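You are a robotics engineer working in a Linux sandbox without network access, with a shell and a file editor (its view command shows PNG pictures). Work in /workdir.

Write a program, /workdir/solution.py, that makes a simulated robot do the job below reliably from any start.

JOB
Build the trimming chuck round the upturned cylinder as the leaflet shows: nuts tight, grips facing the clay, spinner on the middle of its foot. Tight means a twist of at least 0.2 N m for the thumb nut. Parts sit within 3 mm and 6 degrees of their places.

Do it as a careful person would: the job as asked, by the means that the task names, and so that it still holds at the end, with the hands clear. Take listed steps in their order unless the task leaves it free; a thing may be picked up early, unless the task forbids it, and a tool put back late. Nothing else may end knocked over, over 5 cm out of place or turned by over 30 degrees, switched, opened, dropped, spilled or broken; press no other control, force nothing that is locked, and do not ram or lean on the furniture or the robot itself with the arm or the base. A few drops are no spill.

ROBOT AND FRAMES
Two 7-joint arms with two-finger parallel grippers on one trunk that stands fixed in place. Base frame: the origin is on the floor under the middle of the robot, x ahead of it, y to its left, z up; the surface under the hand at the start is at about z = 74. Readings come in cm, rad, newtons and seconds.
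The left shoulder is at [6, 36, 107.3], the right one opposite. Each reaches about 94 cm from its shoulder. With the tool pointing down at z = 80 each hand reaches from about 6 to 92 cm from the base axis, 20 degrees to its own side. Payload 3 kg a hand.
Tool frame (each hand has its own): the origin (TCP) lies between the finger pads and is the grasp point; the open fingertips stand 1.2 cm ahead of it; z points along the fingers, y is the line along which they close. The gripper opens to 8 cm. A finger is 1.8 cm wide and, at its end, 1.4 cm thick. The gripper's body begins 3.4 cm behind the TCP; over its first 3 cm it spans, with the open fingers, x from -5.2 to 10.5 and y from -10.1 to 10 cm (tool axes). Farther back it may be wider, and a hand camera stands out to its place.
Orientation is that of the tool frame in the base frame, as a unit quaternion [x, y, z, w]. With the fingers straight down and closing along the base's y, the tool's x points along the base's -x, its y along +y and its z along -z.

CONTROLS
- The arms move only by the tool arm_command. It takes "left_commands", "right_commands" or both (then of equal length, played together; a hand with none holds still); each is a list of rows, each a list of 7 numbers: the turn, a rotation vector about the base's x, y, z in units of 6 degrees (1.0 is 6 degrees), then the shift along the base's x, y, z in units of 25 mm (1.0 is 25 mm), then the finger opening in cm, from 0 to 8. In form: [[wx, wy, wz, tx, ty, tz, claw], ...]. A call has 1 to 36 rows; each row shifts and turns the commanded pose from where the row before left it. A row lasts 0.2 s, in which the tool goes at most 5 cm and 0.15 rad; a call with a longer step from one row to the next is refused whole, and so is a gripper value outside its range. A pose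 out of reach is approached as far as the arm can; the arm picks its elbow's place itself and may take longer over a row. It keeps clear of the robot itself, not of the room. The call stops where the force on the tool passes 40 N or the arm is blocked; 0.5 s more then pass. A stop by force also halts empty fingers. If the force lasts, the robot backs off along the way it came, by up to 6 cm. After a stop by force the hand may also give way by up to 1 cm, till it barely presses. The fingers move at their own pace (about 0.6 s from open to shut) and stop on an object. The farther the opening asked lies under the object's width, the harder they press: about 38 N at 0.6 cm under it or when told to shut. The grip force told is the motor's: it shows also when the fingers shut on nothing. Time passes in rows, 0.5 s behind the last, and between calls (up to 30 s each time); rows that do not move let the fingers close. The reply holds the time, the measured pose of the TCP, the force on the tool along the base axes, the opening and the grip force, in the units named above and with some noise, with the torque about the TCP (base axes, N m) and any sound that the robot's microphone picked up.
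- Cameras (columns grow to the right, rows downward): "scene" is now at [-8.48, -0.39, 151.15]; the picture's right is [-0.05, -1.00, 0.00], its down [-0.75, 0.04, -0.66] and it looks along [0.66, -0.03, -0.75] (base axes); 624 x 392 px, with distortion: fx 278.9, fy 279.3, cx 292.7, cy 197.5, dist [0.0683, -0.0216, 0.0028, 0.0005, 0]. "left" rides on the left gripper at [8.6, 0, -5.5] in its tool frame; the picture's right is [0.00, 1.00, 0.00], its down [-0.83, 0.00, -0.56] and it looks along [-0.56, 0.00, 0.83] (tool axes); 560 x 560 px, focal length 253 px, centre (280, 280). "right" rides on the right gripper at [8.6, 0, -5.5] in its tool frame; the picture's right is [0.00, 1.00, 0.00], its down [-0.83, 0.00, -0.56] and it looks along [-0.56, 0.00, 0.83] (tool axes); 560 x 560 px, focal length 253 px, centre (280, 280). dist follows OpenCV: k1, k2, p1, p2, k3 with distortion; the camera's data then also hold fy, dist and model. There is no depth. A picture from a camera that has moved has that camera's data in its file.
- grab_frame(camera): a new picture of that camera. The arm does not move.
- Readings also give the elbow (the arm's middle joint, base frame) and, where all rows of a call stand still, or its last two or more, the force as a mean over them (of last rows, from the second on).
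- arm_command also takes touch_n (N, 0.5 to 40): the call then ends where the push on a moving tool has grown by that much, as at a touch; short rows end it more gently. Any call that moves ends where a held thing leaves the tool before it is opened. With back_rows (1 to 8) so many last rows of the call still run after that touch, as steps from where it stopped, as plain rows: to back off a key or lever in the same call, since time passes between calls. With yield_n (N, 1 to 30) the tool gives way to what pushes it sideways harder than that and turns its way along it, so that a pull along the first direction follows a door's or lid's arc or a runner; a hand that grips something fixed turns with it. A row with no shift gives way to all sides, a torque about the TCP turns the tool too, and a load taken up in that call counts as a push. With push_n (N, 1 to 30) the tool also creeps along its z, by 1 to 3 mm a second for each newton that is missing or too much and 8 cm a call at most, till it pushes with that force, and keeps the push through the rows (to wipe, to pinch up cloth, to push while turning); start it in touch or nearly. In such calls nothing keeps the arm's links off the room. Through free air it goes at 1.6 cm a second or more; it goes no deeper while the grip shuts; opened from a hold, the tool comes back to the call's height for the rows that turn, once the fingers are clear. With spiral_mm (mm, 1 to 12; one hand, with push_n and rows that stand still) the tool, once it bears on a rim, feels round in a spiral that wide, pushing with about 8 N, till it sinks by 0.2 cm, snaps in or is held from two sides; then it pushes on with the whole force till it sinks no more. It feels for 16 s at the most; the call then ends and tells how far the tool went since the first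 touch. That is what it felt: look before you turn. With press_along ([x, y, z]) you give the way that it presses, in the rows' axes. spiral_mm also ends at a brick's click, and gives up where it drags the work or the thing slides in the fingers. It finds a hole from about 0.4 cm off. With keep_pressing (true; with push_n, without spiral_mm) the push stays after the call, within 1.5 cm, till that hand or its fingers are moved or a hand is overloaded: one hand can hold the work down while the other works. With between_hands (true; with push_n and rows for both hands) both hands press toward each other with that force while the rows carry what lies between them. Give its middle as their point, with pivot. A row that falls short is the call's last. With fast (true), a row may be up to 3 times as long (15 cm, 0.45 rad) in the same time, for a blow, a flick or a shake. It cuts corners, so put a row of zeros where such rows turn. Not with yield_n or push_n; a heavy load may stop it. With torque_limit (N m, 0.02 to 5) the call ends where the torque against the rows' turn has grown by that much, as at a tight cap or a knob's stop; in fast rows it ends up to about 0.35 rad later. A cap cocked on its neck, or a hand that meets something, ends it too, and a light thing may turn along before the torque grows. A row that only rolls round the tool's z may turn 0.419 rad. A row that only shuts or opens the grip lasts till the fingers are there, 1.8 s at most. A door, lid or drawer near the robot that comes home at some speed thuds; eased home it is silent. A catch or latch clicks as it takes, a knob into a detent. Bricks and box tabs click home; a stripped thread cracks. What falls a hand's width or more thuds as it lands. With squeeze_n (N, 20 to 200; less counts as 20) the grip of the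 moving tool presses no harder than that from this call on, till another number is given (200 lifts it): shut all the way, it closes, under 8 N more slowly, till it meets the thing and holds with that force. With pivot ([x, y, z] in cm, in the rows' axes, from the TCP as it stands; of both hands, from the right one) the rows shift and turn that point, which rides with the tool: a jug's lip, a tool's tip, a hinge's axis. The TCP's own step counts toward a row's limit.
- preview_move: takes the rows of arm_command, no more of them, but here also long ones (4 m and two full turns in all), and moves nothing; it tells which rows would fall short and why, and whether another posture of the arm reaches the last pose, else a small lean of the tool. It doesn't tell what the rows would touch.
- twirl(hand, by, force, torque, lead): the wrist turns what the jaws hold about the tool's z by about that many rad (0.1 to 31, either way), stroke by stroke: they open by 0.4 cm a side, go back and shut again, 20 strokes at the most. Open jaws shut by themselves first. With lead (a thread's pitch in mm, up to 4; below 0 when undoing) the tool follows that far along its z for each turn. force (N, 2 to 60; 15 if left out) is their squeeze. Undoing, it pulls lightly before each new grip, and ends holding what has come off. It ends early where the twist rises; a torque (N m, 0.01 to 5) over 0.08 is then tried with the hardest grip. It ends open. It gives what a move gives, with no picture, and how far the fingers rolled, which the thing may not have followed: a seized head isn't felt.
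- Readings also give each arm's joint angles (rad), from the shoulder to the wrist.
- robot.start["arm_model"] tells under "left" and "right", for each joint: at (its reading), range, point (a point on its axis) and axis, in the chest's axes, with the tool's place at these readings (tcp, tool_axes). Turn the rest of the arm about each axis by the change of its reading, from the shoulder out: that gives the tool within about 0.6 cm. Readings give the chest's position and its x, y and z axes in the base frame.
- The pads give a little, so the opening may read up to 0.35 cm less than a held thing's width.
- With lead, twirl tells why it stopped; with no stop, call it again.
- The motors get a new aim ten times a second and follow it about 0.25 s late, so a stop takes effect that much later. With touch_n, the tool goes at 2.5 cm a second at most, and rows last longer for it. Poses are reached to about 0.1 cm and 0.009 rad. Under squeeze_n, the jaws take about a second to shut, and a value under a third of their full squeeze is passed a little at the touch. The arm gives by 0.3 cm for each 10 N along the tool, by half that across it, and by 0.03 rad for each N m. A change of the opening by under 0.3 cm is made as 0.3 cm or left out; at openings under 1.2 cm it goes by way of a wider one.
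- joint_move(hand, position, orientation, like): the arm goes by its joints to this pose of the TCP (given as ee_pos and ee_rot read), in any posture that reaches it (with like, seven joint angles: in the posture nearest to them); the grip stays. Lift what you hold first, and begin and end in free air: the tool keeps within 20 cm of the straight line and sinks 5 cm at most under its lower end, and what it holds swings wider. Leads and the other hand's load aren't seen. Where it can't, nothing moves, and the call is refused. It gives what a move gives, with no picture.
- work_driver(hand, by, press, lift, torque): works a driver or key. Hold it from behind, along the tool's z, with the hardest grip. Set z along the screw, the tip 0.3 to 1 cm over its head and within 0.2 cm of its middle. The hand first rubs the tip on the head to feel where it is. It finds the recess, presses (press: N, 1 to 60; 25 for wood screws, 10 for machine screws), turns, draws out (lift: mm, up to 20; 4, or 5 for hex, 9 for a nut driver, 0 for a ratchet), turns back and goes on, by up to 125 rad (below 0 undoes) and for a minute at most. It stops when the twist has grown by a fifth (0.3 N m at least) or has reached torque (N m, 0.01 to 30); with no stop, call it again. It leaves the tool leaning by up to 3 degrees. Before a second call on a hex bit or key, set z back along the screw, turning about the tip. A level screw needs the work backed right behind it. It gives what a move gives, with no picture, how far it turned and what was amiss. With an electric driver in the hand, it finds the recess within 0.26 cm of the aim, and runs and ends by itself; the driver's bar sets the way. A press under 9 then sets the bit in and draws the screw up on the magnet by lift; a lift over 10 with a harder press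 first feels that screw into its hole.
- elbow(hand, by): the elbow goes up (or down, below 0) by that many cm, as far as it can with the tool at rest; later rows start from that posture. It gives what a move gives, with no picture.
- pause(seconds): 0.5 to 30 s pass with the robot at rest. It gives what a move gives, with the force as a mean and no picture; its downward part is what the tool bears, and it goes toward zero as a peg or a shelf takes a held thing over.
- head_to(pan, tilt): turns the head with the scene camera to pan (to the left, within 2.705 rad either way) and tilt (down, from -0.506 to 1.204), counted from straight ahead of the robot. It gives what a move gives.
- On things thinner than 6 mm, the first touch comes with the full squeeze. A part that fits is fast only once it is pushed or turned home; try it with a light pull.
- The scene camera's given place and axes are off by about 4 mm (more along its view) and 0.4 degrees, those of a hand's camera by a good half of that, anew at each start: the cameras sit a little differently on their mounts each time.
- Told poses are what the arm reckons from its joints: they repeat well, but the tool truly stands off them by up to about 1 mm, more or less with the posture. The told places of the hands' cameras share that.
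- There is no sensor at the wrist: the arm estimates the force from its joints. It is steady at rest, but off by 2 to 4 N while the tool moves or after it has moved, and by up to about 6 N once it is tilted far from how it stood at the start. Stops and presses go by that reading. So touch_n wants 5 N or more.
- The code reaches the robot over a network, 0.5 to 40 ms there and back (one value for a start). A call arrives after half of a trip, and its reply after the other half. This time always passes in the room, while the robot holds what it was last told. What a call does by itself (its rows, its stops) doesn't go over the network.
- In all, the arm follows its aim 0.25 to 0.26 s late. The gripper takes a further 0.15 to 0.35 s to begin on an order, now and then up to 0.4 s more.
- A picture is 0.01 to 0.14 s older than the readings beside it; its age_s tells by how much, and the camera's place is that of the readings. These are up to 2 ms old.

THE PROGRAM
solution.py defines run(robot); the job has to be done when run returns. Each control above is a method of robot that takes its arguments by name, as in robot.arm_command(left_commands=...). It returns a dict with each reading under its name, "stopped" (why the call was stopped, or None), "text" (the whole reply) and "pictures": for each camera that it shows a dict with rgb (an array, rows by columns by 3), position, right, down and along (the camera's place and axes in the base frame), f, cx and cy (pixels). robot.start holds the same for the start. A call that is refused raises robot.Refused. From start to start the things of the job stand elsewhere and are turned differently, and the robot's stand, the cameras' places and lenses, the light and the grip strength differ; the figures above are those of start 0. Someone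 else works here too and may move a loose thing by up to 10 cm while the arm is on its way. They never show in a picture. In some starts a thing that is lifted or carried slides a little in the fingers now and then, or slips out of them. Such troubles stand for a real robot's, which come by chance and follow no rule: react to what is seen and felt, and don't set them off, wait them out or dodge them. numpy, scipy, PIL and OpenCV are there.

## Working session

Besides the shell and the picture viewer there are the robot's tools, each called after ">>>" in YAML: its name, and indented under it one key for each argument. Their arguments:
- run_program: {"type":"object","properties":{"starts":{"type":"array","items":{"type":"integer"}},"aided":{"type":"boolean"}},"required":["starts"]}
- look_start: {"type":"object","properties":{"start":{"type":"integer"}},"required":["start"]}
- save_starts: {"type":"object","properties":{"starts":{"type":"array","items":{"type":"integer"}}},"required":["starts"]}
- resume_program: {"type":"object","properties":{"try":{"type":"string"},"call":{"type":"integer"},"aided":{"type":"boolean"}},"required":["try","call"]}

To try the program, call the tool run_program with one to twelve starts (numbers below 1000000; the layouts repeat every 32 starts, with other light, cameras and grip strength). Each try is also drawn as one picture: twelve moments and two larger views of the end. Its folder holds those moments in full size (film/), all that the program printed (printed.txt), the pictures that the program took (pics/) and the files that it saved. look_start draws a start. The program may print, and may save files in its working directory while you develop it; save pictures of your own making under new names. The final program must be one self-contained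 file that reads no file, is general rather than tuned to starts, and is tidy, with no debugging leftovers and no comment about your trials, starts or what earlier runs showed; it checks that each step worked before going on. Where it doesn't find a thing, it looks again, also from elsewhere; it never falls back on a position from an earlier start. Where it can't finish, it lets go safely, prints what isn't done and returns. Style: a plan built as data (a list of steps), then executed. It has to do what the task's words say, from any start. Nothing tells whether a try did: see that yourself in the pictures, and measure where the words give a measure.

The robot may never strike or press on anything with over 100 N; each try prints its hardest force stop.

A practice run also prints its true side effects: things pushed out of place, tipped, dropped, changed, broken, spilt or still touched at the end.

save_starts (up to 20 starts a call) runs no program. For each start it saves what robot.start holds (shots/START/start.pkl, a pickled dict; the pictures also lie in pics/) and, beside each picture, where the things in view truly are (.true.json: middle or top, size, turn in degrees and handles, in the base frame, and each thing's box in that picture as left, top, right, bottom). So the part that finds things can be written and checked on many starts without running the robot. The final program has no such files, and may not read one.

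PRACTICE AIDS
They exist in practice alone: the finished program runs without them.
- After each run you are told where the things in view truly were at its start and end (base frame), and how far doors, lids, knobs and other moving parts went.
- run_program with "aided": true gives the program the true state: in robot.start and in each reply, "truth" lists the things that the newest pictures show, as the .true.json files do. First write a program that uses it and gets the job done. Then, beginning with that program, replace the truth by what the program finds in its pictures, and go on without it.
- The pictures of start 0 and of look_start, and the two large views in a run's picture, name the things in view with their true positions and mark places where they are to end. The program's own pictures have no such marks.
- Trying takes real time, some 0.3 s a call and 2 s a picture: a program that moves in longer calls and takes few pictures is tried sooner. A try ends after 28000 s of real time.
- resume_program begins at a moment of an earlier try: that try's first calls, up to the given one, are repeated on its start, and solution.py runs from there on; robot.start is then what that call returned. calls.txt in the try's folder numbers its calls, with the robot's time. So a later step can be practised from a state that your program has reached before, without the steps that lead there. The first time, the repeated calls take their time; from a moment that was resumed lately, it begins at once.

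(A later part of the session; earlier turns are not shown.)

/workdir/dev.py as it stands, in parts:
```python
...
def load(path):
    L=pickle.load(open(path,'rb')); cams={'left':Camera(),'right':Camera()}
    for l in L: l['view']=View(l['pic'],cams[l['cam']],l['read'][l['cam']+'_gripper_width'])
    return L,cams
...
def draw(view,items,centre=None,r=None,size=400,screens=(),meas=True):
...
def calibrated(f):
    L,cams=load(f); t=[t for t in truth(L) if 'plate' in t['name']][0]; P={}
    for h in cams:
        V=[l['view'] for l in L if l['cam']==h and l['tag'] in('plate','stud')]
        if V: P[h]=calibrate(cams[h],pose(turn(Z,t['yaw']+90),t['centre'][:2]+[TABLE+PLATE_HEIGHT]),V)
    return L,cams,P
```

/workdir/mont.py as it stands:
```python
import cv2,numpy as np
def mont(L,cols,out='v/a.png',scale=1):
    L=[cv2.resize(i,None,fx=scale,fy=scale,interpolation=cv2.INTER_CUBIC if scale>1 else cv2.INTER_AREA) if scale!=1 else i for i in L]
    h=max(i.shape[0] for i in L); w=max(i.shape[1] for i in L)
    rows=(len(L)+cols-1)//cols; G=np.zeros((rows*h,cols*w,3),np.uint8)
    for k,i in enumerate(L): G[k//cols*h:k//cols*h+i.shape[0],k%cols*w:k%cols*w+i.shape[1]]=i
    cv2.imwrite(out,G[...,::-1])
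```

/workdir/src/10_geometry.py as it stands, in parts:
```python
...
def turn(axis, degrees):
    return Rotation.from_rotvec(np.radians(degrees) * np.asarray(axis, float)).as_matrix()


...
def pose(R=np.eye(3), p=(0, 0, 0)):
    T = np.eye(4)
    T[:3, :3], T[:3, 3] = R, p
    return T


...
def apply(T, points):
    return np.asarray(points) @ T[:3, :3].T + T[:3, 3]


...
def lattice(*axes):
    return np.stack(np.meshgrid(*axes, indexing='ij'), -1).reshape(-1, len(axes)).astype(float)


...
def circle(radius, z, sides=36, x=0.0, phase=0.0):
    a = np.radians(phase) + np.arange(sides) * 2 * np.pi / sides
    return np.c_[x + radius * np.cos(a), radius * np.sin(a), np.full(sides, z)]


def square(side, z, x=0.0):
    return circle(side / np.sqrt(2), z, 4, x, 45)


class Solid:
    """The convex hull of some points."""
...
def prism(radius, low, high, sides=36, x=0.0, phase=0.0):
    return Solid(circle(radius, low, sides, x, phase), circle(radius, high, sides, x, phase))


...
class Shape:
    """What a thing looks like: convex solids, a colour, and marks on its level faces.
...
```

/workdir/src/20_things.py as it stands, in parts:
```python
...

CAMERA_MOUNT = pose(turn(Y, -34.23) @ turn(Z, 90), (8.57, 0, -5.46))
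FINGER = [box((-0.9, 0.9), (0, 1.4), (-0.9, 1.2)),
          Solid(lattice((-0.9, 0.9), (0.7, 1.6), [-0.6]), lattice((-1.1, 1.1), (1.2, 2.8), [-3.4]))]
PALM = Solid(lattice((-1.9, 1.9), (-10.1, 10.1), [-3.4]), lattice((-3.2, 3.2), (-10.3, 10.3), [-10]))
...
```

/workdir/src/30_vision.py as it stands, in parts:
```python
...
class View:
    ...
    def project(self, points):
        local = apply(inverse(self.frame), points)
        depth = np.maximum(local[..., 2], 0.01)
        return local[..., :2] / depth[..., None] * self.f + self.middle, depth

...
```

View /workdir/v/a.png

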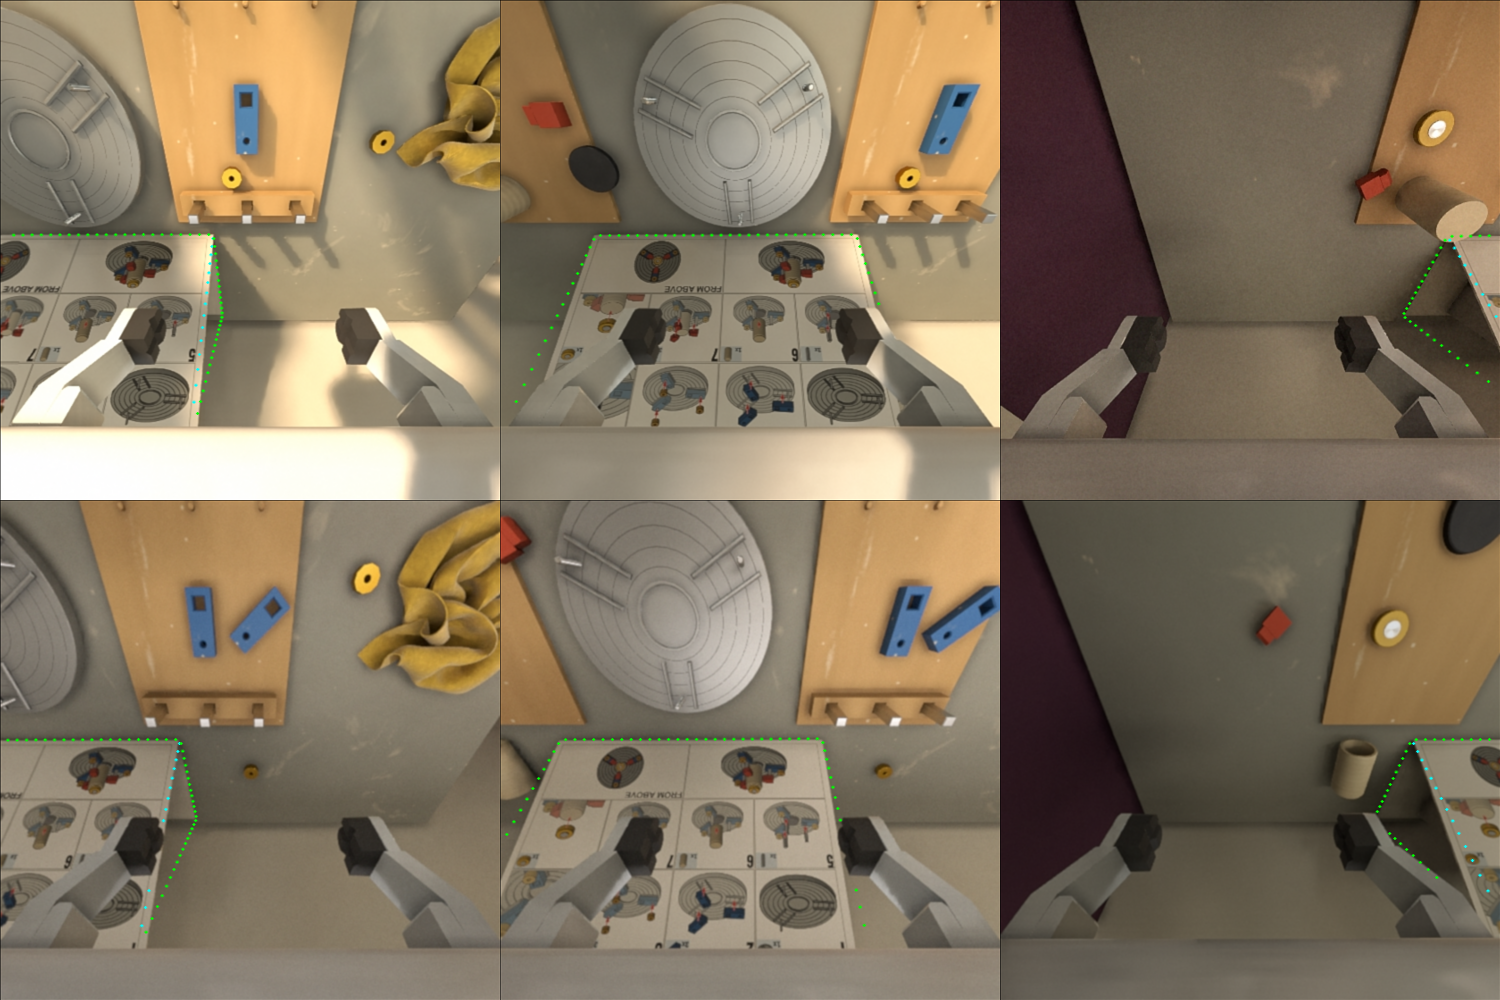

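```bash
cd /workdir
python - <<'E'
s=open('src/20_things.py').read()
a=s.index('RACK = '); b=s.index('CAMERA_MOUNT')
s=s[:a]+'''RACK = box((8.5, 11.5), (-8.6, 8.6), (0, 1.8))
PEGS = [box((-9.9, -9.1), (y - 0.4, y + 0.4), (0, 0.9)) for y in (-6.5, 0, 6.5)]
ROD_SLOTS = [pose(p=(10, y, 3)) for y in (-6.5, 0, 6.5)]
LEAFLET = Shape([Solid(lattice((-9.7, 9.7), (-20, 20), [0]), lattice([0], (-20, 20), [26.6]))], step=1.5)

SLIDER = Shape([box((-3.4, 3.4), (-1.3, 1.3), (-0.9, 0.9))], 'blue',
               [(circle(0.43, 0.9, 12, 2.0), HOLE, 1), (square(1.45, 0.9, -2.0), HOLE, 1),
                (circle(0.43, -0.9, 12, 2.0), HOLE, -1), (square(1.28, -0.9, -2.0), HOLE, -1)])
NUT = Shape([prism(1.3, -0.38, 0.74, 10), prism(0.85, -0.74, -0.38, 24)], 'yellow',
            [(circle(0.34, 0.74, 12), HOLE, 1), (circle(0.34, -0.74, 12), HOLE, -1)], step=0.2)
CUSHION = Shape([prism(2.88, -0.48, 0.48)], 'black')
ROD = Shape([box((-0.6, 0.6), (-0.6, 0.6), (-3, 3))], step=0.2)
CYLINDER = Shape([Solid(circle(2.7, -4.25), circle(2.7, 3.7), circle(2.5, 4.25))], 'clay',
                 [(circle(2.25, -4.25, 30), HOLE, -1)], step=0.4)
GRIP = Shape([box((-0.5, 1.9), (-1.2, 1.2), (-1, 1)),
              Solid(lattice((-0.5, -1.4), (-1, 1), (-0.92, 0.92)), lattice([-1.9], (-1, 1), (-0.42, 0.42)))], 'red',
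             [(square(1.3, -1, 0.7), HOLE, -1)], step=0.2)
SPINNER = Shape([prism(1.87, -0.67, 0.52), prism(0.91, 0.52, 0.7, 24)], 'yellow')

'''+s[b:]
open('src/20_things.py','w').write(s)
E
cat > t8.py <<'E'
exec(open('dev.py').read())
_,c2,_=calibrated('runs/005_start2/log.pkl')
L,cams=load('runs/010_start2/log.pkl'); cams['left'].mount=c2['left'].mount
CAM=Solid(apply(CAMERA_MOUNT,lattice((-1.2,1.2),(-1.2,1.2),(-2.6,-.2))))
BR=Solid(lattice([3],(-.6,.6),(-11,-9.8)),lattice([9],(-.6,.6),(-8.2,-7)))
BX=box((-5.2,-3),(-1.7,1.7),(-9.5,-4.7))
out=[]
for l in L:
    if l['tag'] in('side','under'):
        v=l['view']; T=pose(Rotation.from_quat(l['read']['right_ee_rot']).as_matrix(),l['read']['right_ee_pos']); v.hand=[]
        c=apply(T,[2,0,-5]); im=draw(v,[],c,12,900); u,z=v.project(c); k=900/(24*v.f/z)
        for S,TT in [(s,T) for s in(CAM,BR,BX,PALM,prism(4.5,-17,-10,12))]+[(s,T@pose(R)@pose(p=l['read']['right_gripper_width']/2*Y)) for s in FINGER for R in(np.eye(3),turn(Z,180))]:
            for a,b,_,_ in S.edges:
                p=(v.project(apply(TT,[a,b]))[0]-u)*k+450; cv2.line(im,tuple(p[0].astype(int)),tuple(p[1].astype(int)),(0,255,0),1,cv2.LINE_AA)
        out.append(im)
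mont(out,2)
E
python t8.py
```

```text
(no output)
```

View /workdir/v/a.png

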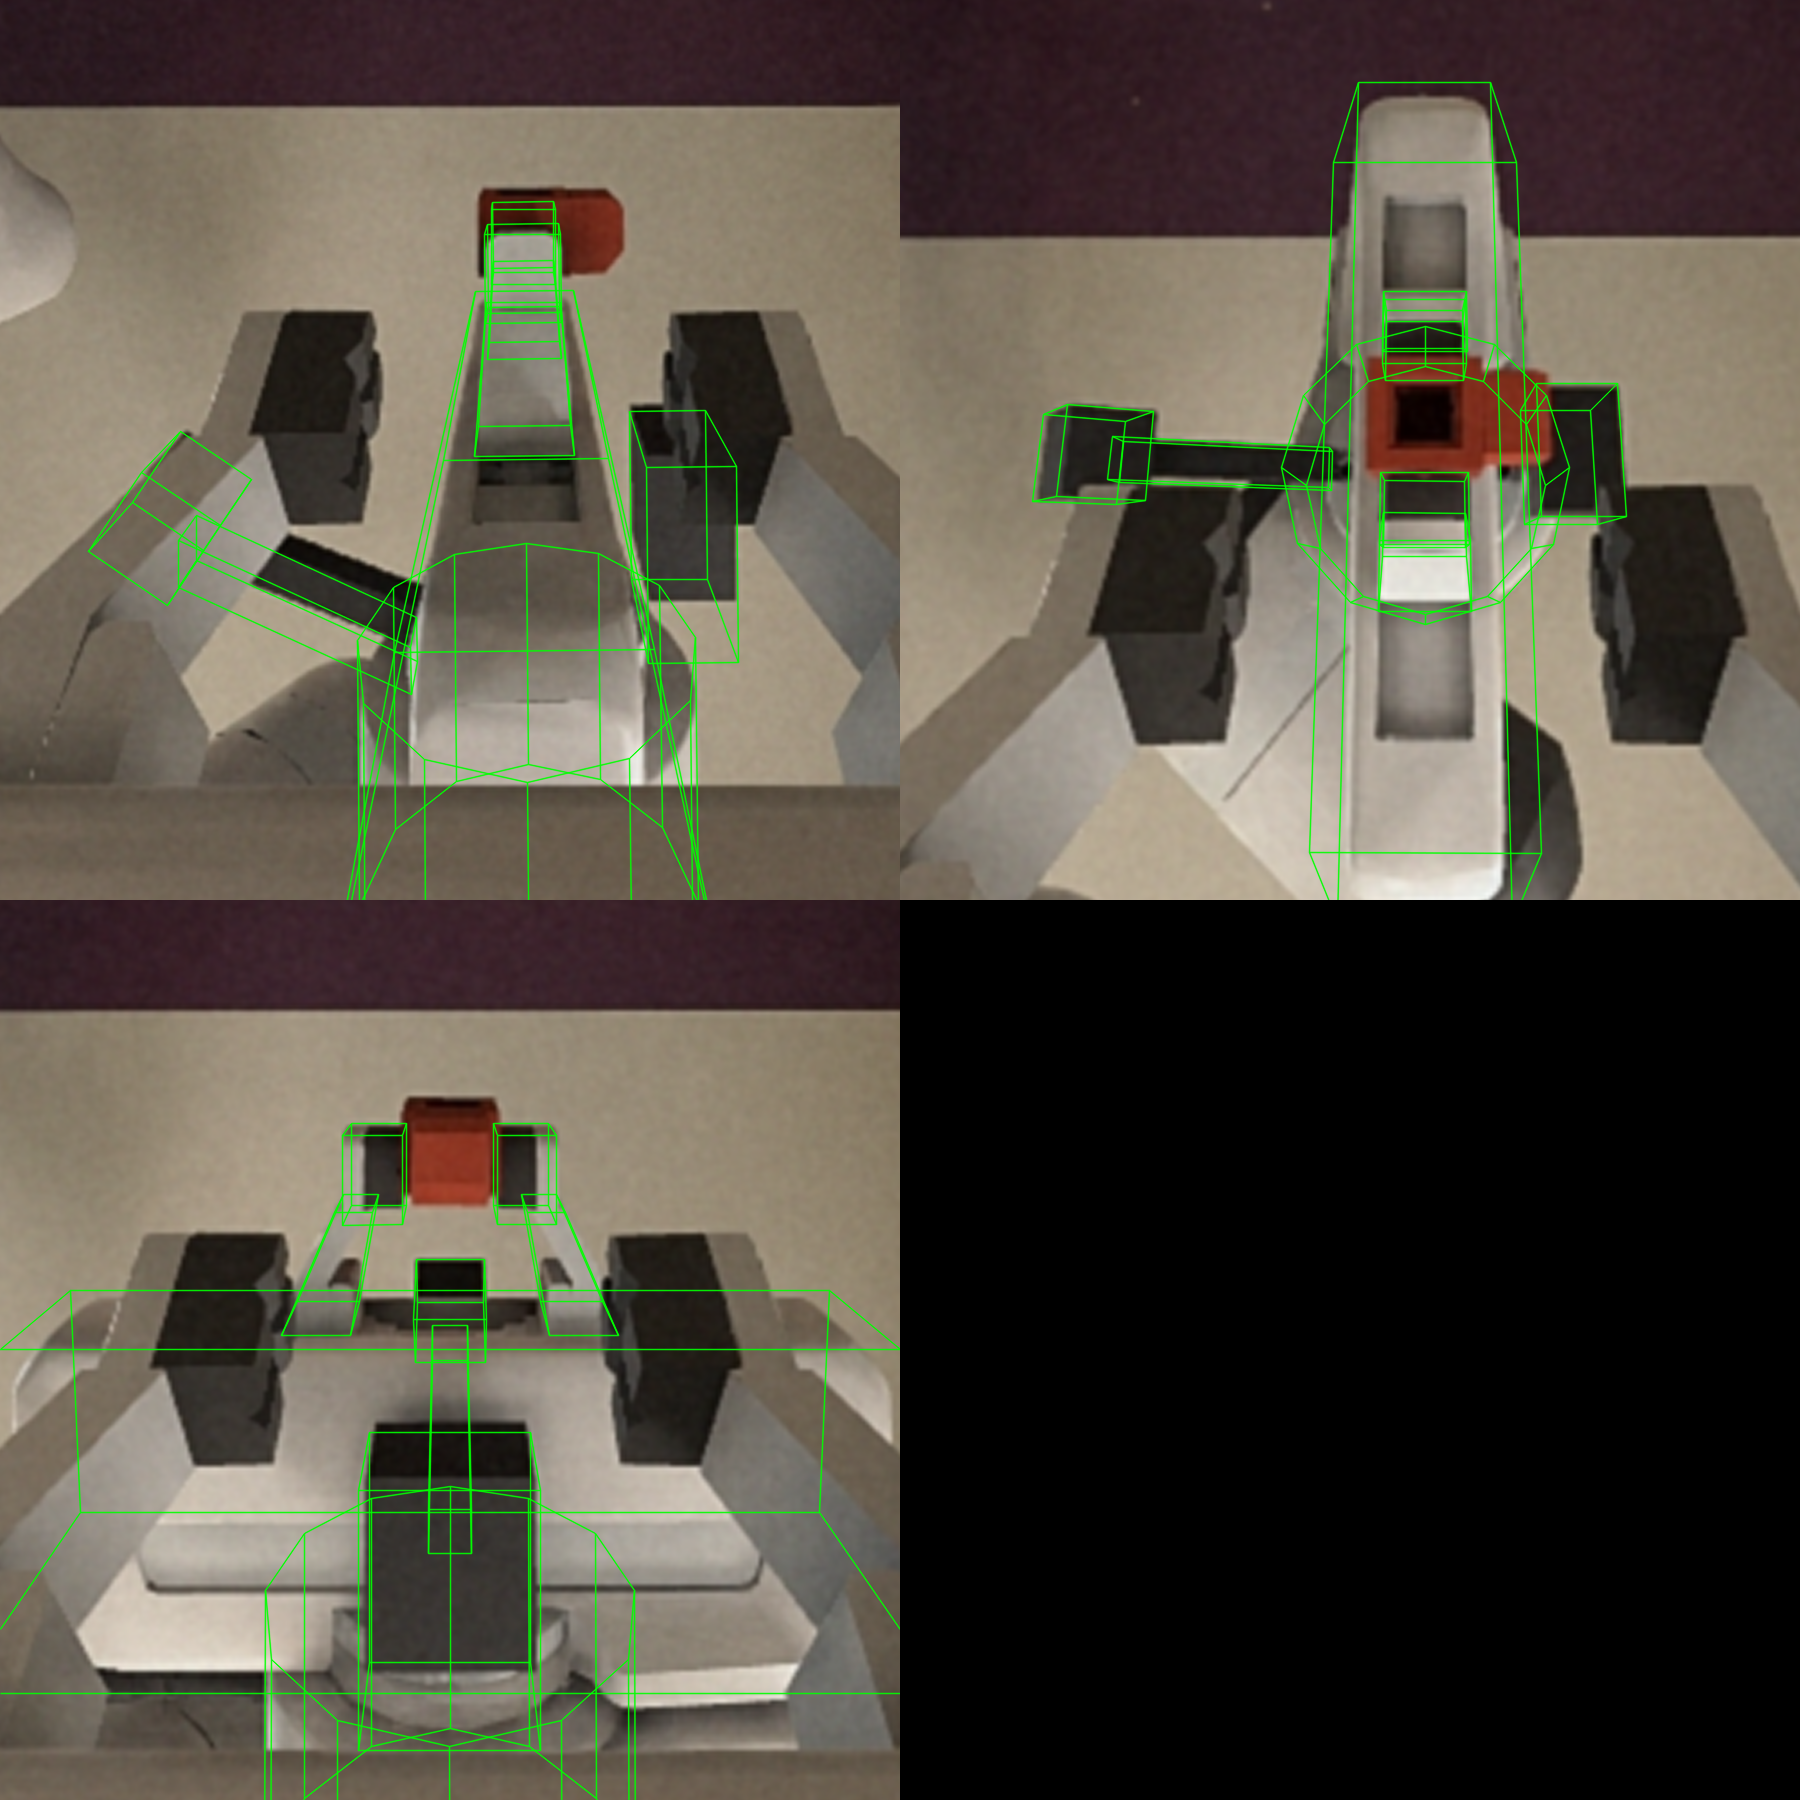

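```bash
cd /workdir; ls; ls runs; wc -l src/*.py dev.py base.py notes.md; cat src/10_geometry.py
```

```text
base.py
c1.py
c2.py
c3.py
dev.py
m1.py
m2.py
m3.py
mont.py
mounts.pkl
notes.md
pics
q5.npy
runs
shots
solution.py
src
start0
t1.py
t2.py
t3.py
t4.py
t5.py
t6.py
t7.py
t8.py
tab.py
v
002_start1
003_start0
004_start0
005_start2
006_start2
007_start2
008_start2
009_start2
010_start2
011_start2
012_start0
012_start1
012_start3
012_start4
012_start5
012_start7
  199 src/10_geometry.py
   46 src/20_things.py
  273 src/30_vision.py
   30 dev.py
   43 base.py
   20 notes.md
  611 total
"""Build the trimming chuck round the upturned cylinder, in the order of the leaflet.

The hand cameras find every part by fitting its shape to the edges in their pictures.  Each
step of PLAN then takes a part (by way of the table if it has to be turned over or handed to
the other arm), measures how it sits in the fingers, sets it in by touch and looks whether it
is home.  Lengths are in cm and angles in degrees; poses are 4 x 4 matrices.
"""
import copy
import itertools
from collections import namedtuple

import cv2
import numpy as np
from scipy.ndimage import maximum_filter
from scipy.spatial import ConvexHull
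from scipy.spatial.transform import Rotation

# ------------------------------------------------------------------------------- geometry

X, Y, Z = np.eye(3)


def turn(axis, degrees):
    return Rotation.from_rotvec(np.radians(degrees) * np.asarray(axis, float)).as_matrix()


def rotvec(R):
    return Rotation.from_matrix(R).as_rotvec(degrees=True)


def spin(vector):
    return Rotation.from_rotvec(vector, degrees=True).as_matrix()


def pose(R=np.eye(3), p=(0, 0, 0)):
    T = np.eye(4)
    T[:3, :3], T[:3, 3] = R, p
    return T


def inverse(T):
    return pose(T[:3, :3].T, -T[:3, :3].T @ T[:3, 3])


def shifted(T, by):
    return pose(T[:3, :3], T[:3, 3] + by)


def between(A, B, share):
    R = spin(share * rotvec(B[:3, :3] @ A[:3, :3].T)) @ A[:3, :3]
    return pose(R, A[:3, 3] + share * (B[:3, 3] - A[:3, 3]))


def apart(A, B):
    """Distance and angle between two poses."""
    return norm(A[:3, 3] - B[:3, 3]), norm(rotvec(A[:3, :3] @ B[:3, :3].T))


def apply(T, points):
    return np.asarray(points) @ T[:3, :3].T + T[:3, 3]


def norm(v):
    return np.linalg.norm(v, axis=-1)


def unit(v):
    return v / np.maximum(norm(v), 1e-9)[..., None]


def angle(a, b):
    return np.degrees(np.arccos(np.clip(unit(a) @ unit(b), -1, 1)))


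def bearing(v):
    return np.degrees(np.arctan2(v[1], v[0]))


def wrap(degrees, period=360):
    return (degrees + period / 2) % period - period / 2


def align(a, b):
    """The least rotation that takes direction a to direction b."""
    return turn(unit(np.cross(a, b)), angle(a, b))


def lattice(*axes):
    return np.stack(np.meshgrid(*axes, indexing='ij'), -1).reshape(-1, len(axes)).astype(float)


def span(half, step):
    return np.arange(-round(half / step), round(half / step) + 1) * step


def circle(radius, z, sides=36, x=0.0, phase=0.0):
    a = np.radians(phase) + np.arange(sides) * 2 * np.pi / sides
    return np.c_[x + radius * np.cos(a), radius * np.sin(a), np.full(sides, z)]


def square(side, z, x=0.0):
    return circle(side / np.sqrt(2), z, 4, x, 45)


class Solid:
    """The convex hull of some points."""

    def __init__(self, *points):
        points = np.vstack(points)
        hull = ConvexHull(points)
        self.corners = points[hull.vertices]
        self.planes = np.unique(hull.equations.round(5), axis=0)
        self.centre = (self.corners.min(0) + self.corners.max(0)) / 2
        self.radius = norm(self.corners - self.centre).max()
        normals = hull.equations[:, :3]
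        self.edges = [(*points[np.intersect1d(hull.simplices[i], hull.simplices[j])], normals[i], normals[j])
                      for i, near in enumerate(hull.neighbors) for j in near
                      if j > i and normals[i] @ normals[j] < 0.99999]
        self.facets = list(zip(points[hull.simplices], normals))

    def at(self, T):
        """A copy in pose T, good for distances and sight lines."""
        other = copy.copy(self)
        normals = self.planes[:, :3] @ T[:3, :3].T
        other.planes = np.c_[normals, self.planes[:, 3] - normals @ T[:3, 3]]
        other.corners, other.centre = apply(T, self.corners), apply(T, self.centre)
        return other

    def distance(self, points):
        return (points @ self.planes[:, :3].T + self.planes[:, 3]).max(-1)

    def hides(self, eye, points, grown=0.0):
        """Which sight lines from the eye to the points pass through this solid."""
        gap = self.planes[:, :3] @ eye + self.planes[:, 3] - grown
        rate = (points - eye) @ self.planes[:, :3].T
        t = -gap / np.where(np.abs(rate) < 1e-9, 1e-9, rate)
        enter = np.where(rate <= -1e-9, t, 0).max(1)
        leave = np.where(rate > -1e-9, t, 1).min(1)
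        return np.maximum(enter, 0) < np.minimum(leave, 1)

    def surface(self, step):
        """Points about a step apart all over the solid, with their normals."""
        rows = []
        for (a, b, c), normal in self.facets:
            n = int(1.5 * max(norm(b - a), norm(c - a), norm(c - b)) / step) + 1
            uv = lattice(range(n + 1), range(n + 1)) / n
            points = a + uv[uv.sum(1) < 1.001] @ [b - a, c - a]
            rows.append(np.c_[points, np.tile(normal, (len(points), 1))])
        rows = np.vstack([np.c_[self.corners, unit(self.corners - self.centre)]] + rows)
        return rows[np.unique((rows[:, :3] / step).round(), axis=0, return_index=True)[1]]


def box(xs, ys, zs):
    return Solid(lattice(xs, ys, zs))


def prism(radius, low, high, sides=36, x=0.0, phase=0.0):
    return Solid(circle(radius, low, sides, x, phase), circle(radius, high, sides, x, phase))


SMOOTH, CREASE, HOLE, PATCH, LINE = range(5)


class Shape:
    """What a thing looks like: convex solids, a colour, and marks on its level faces.

    A mark is (outline, sort, side): a dark HOLE, a PATCH of another colour or a thin dark LINE,
    on a face that looks up (side 1) or down (side -1).
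    """

    def __init__(self, solids, colour=None, marks=(), step=0.25, marks_only=False):
        self.solids, self.colour = solids, colour
        self.corners = np.vstack([s.corners for s in solids])
        self.radius = norm(self.corners).max()
        lines = [(a, b, n, m, n + m, SMOOTH if n @ m > 0.9 else CREASE)
                 for s in solids for a, b, n, m in s.edges if not marks_only]
        for outline, sort, side in marks:
            lines += [(a, b, side * Z, side * Z, (a + b) / 2 - outline.mean(0), sort)
                      for a, b in zip(outline, np.roll(outline, 1, 0))]
        rows = []
        for a, b, n, m, out, sort in lines:
            count = max(1, round(norm(b - a) / step))
            rows += [np.r_[a + (b - a) * (k + 0.5) / count, unit(b - a), n, m, unit(out), norm(b - a) / count, sort]
                     for k in range(count)]
        rows = np.array(rows)
        rows = rows[self.distance(rows[:, :3] + 0.03 * rows[:, 12:15] + 0.01 * rows[:, 6:9]) > 0]
        self.rim, self.vectors = rows[:, :3], rows[:, 3:15].reshape(-1, 4, 3)
        self.length, self.sort = rows[:, 15], rows[:, 16].astype(int)
        skin = np.vstack([s.surface(1.6 * step) for s in solids])
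        skin = skin[self.distance(skin[:, :3] + 0.03 * skin[:, 3:]) > 0]
        self.skin, self.normals = skin[:, :3], skin[:, 3:]

    def distance(self, points):
        return np.min([s.distance(points) for s in self.solids], 0)

    def at(self, T):
        return [s.at(T) for s in self.solids]
```

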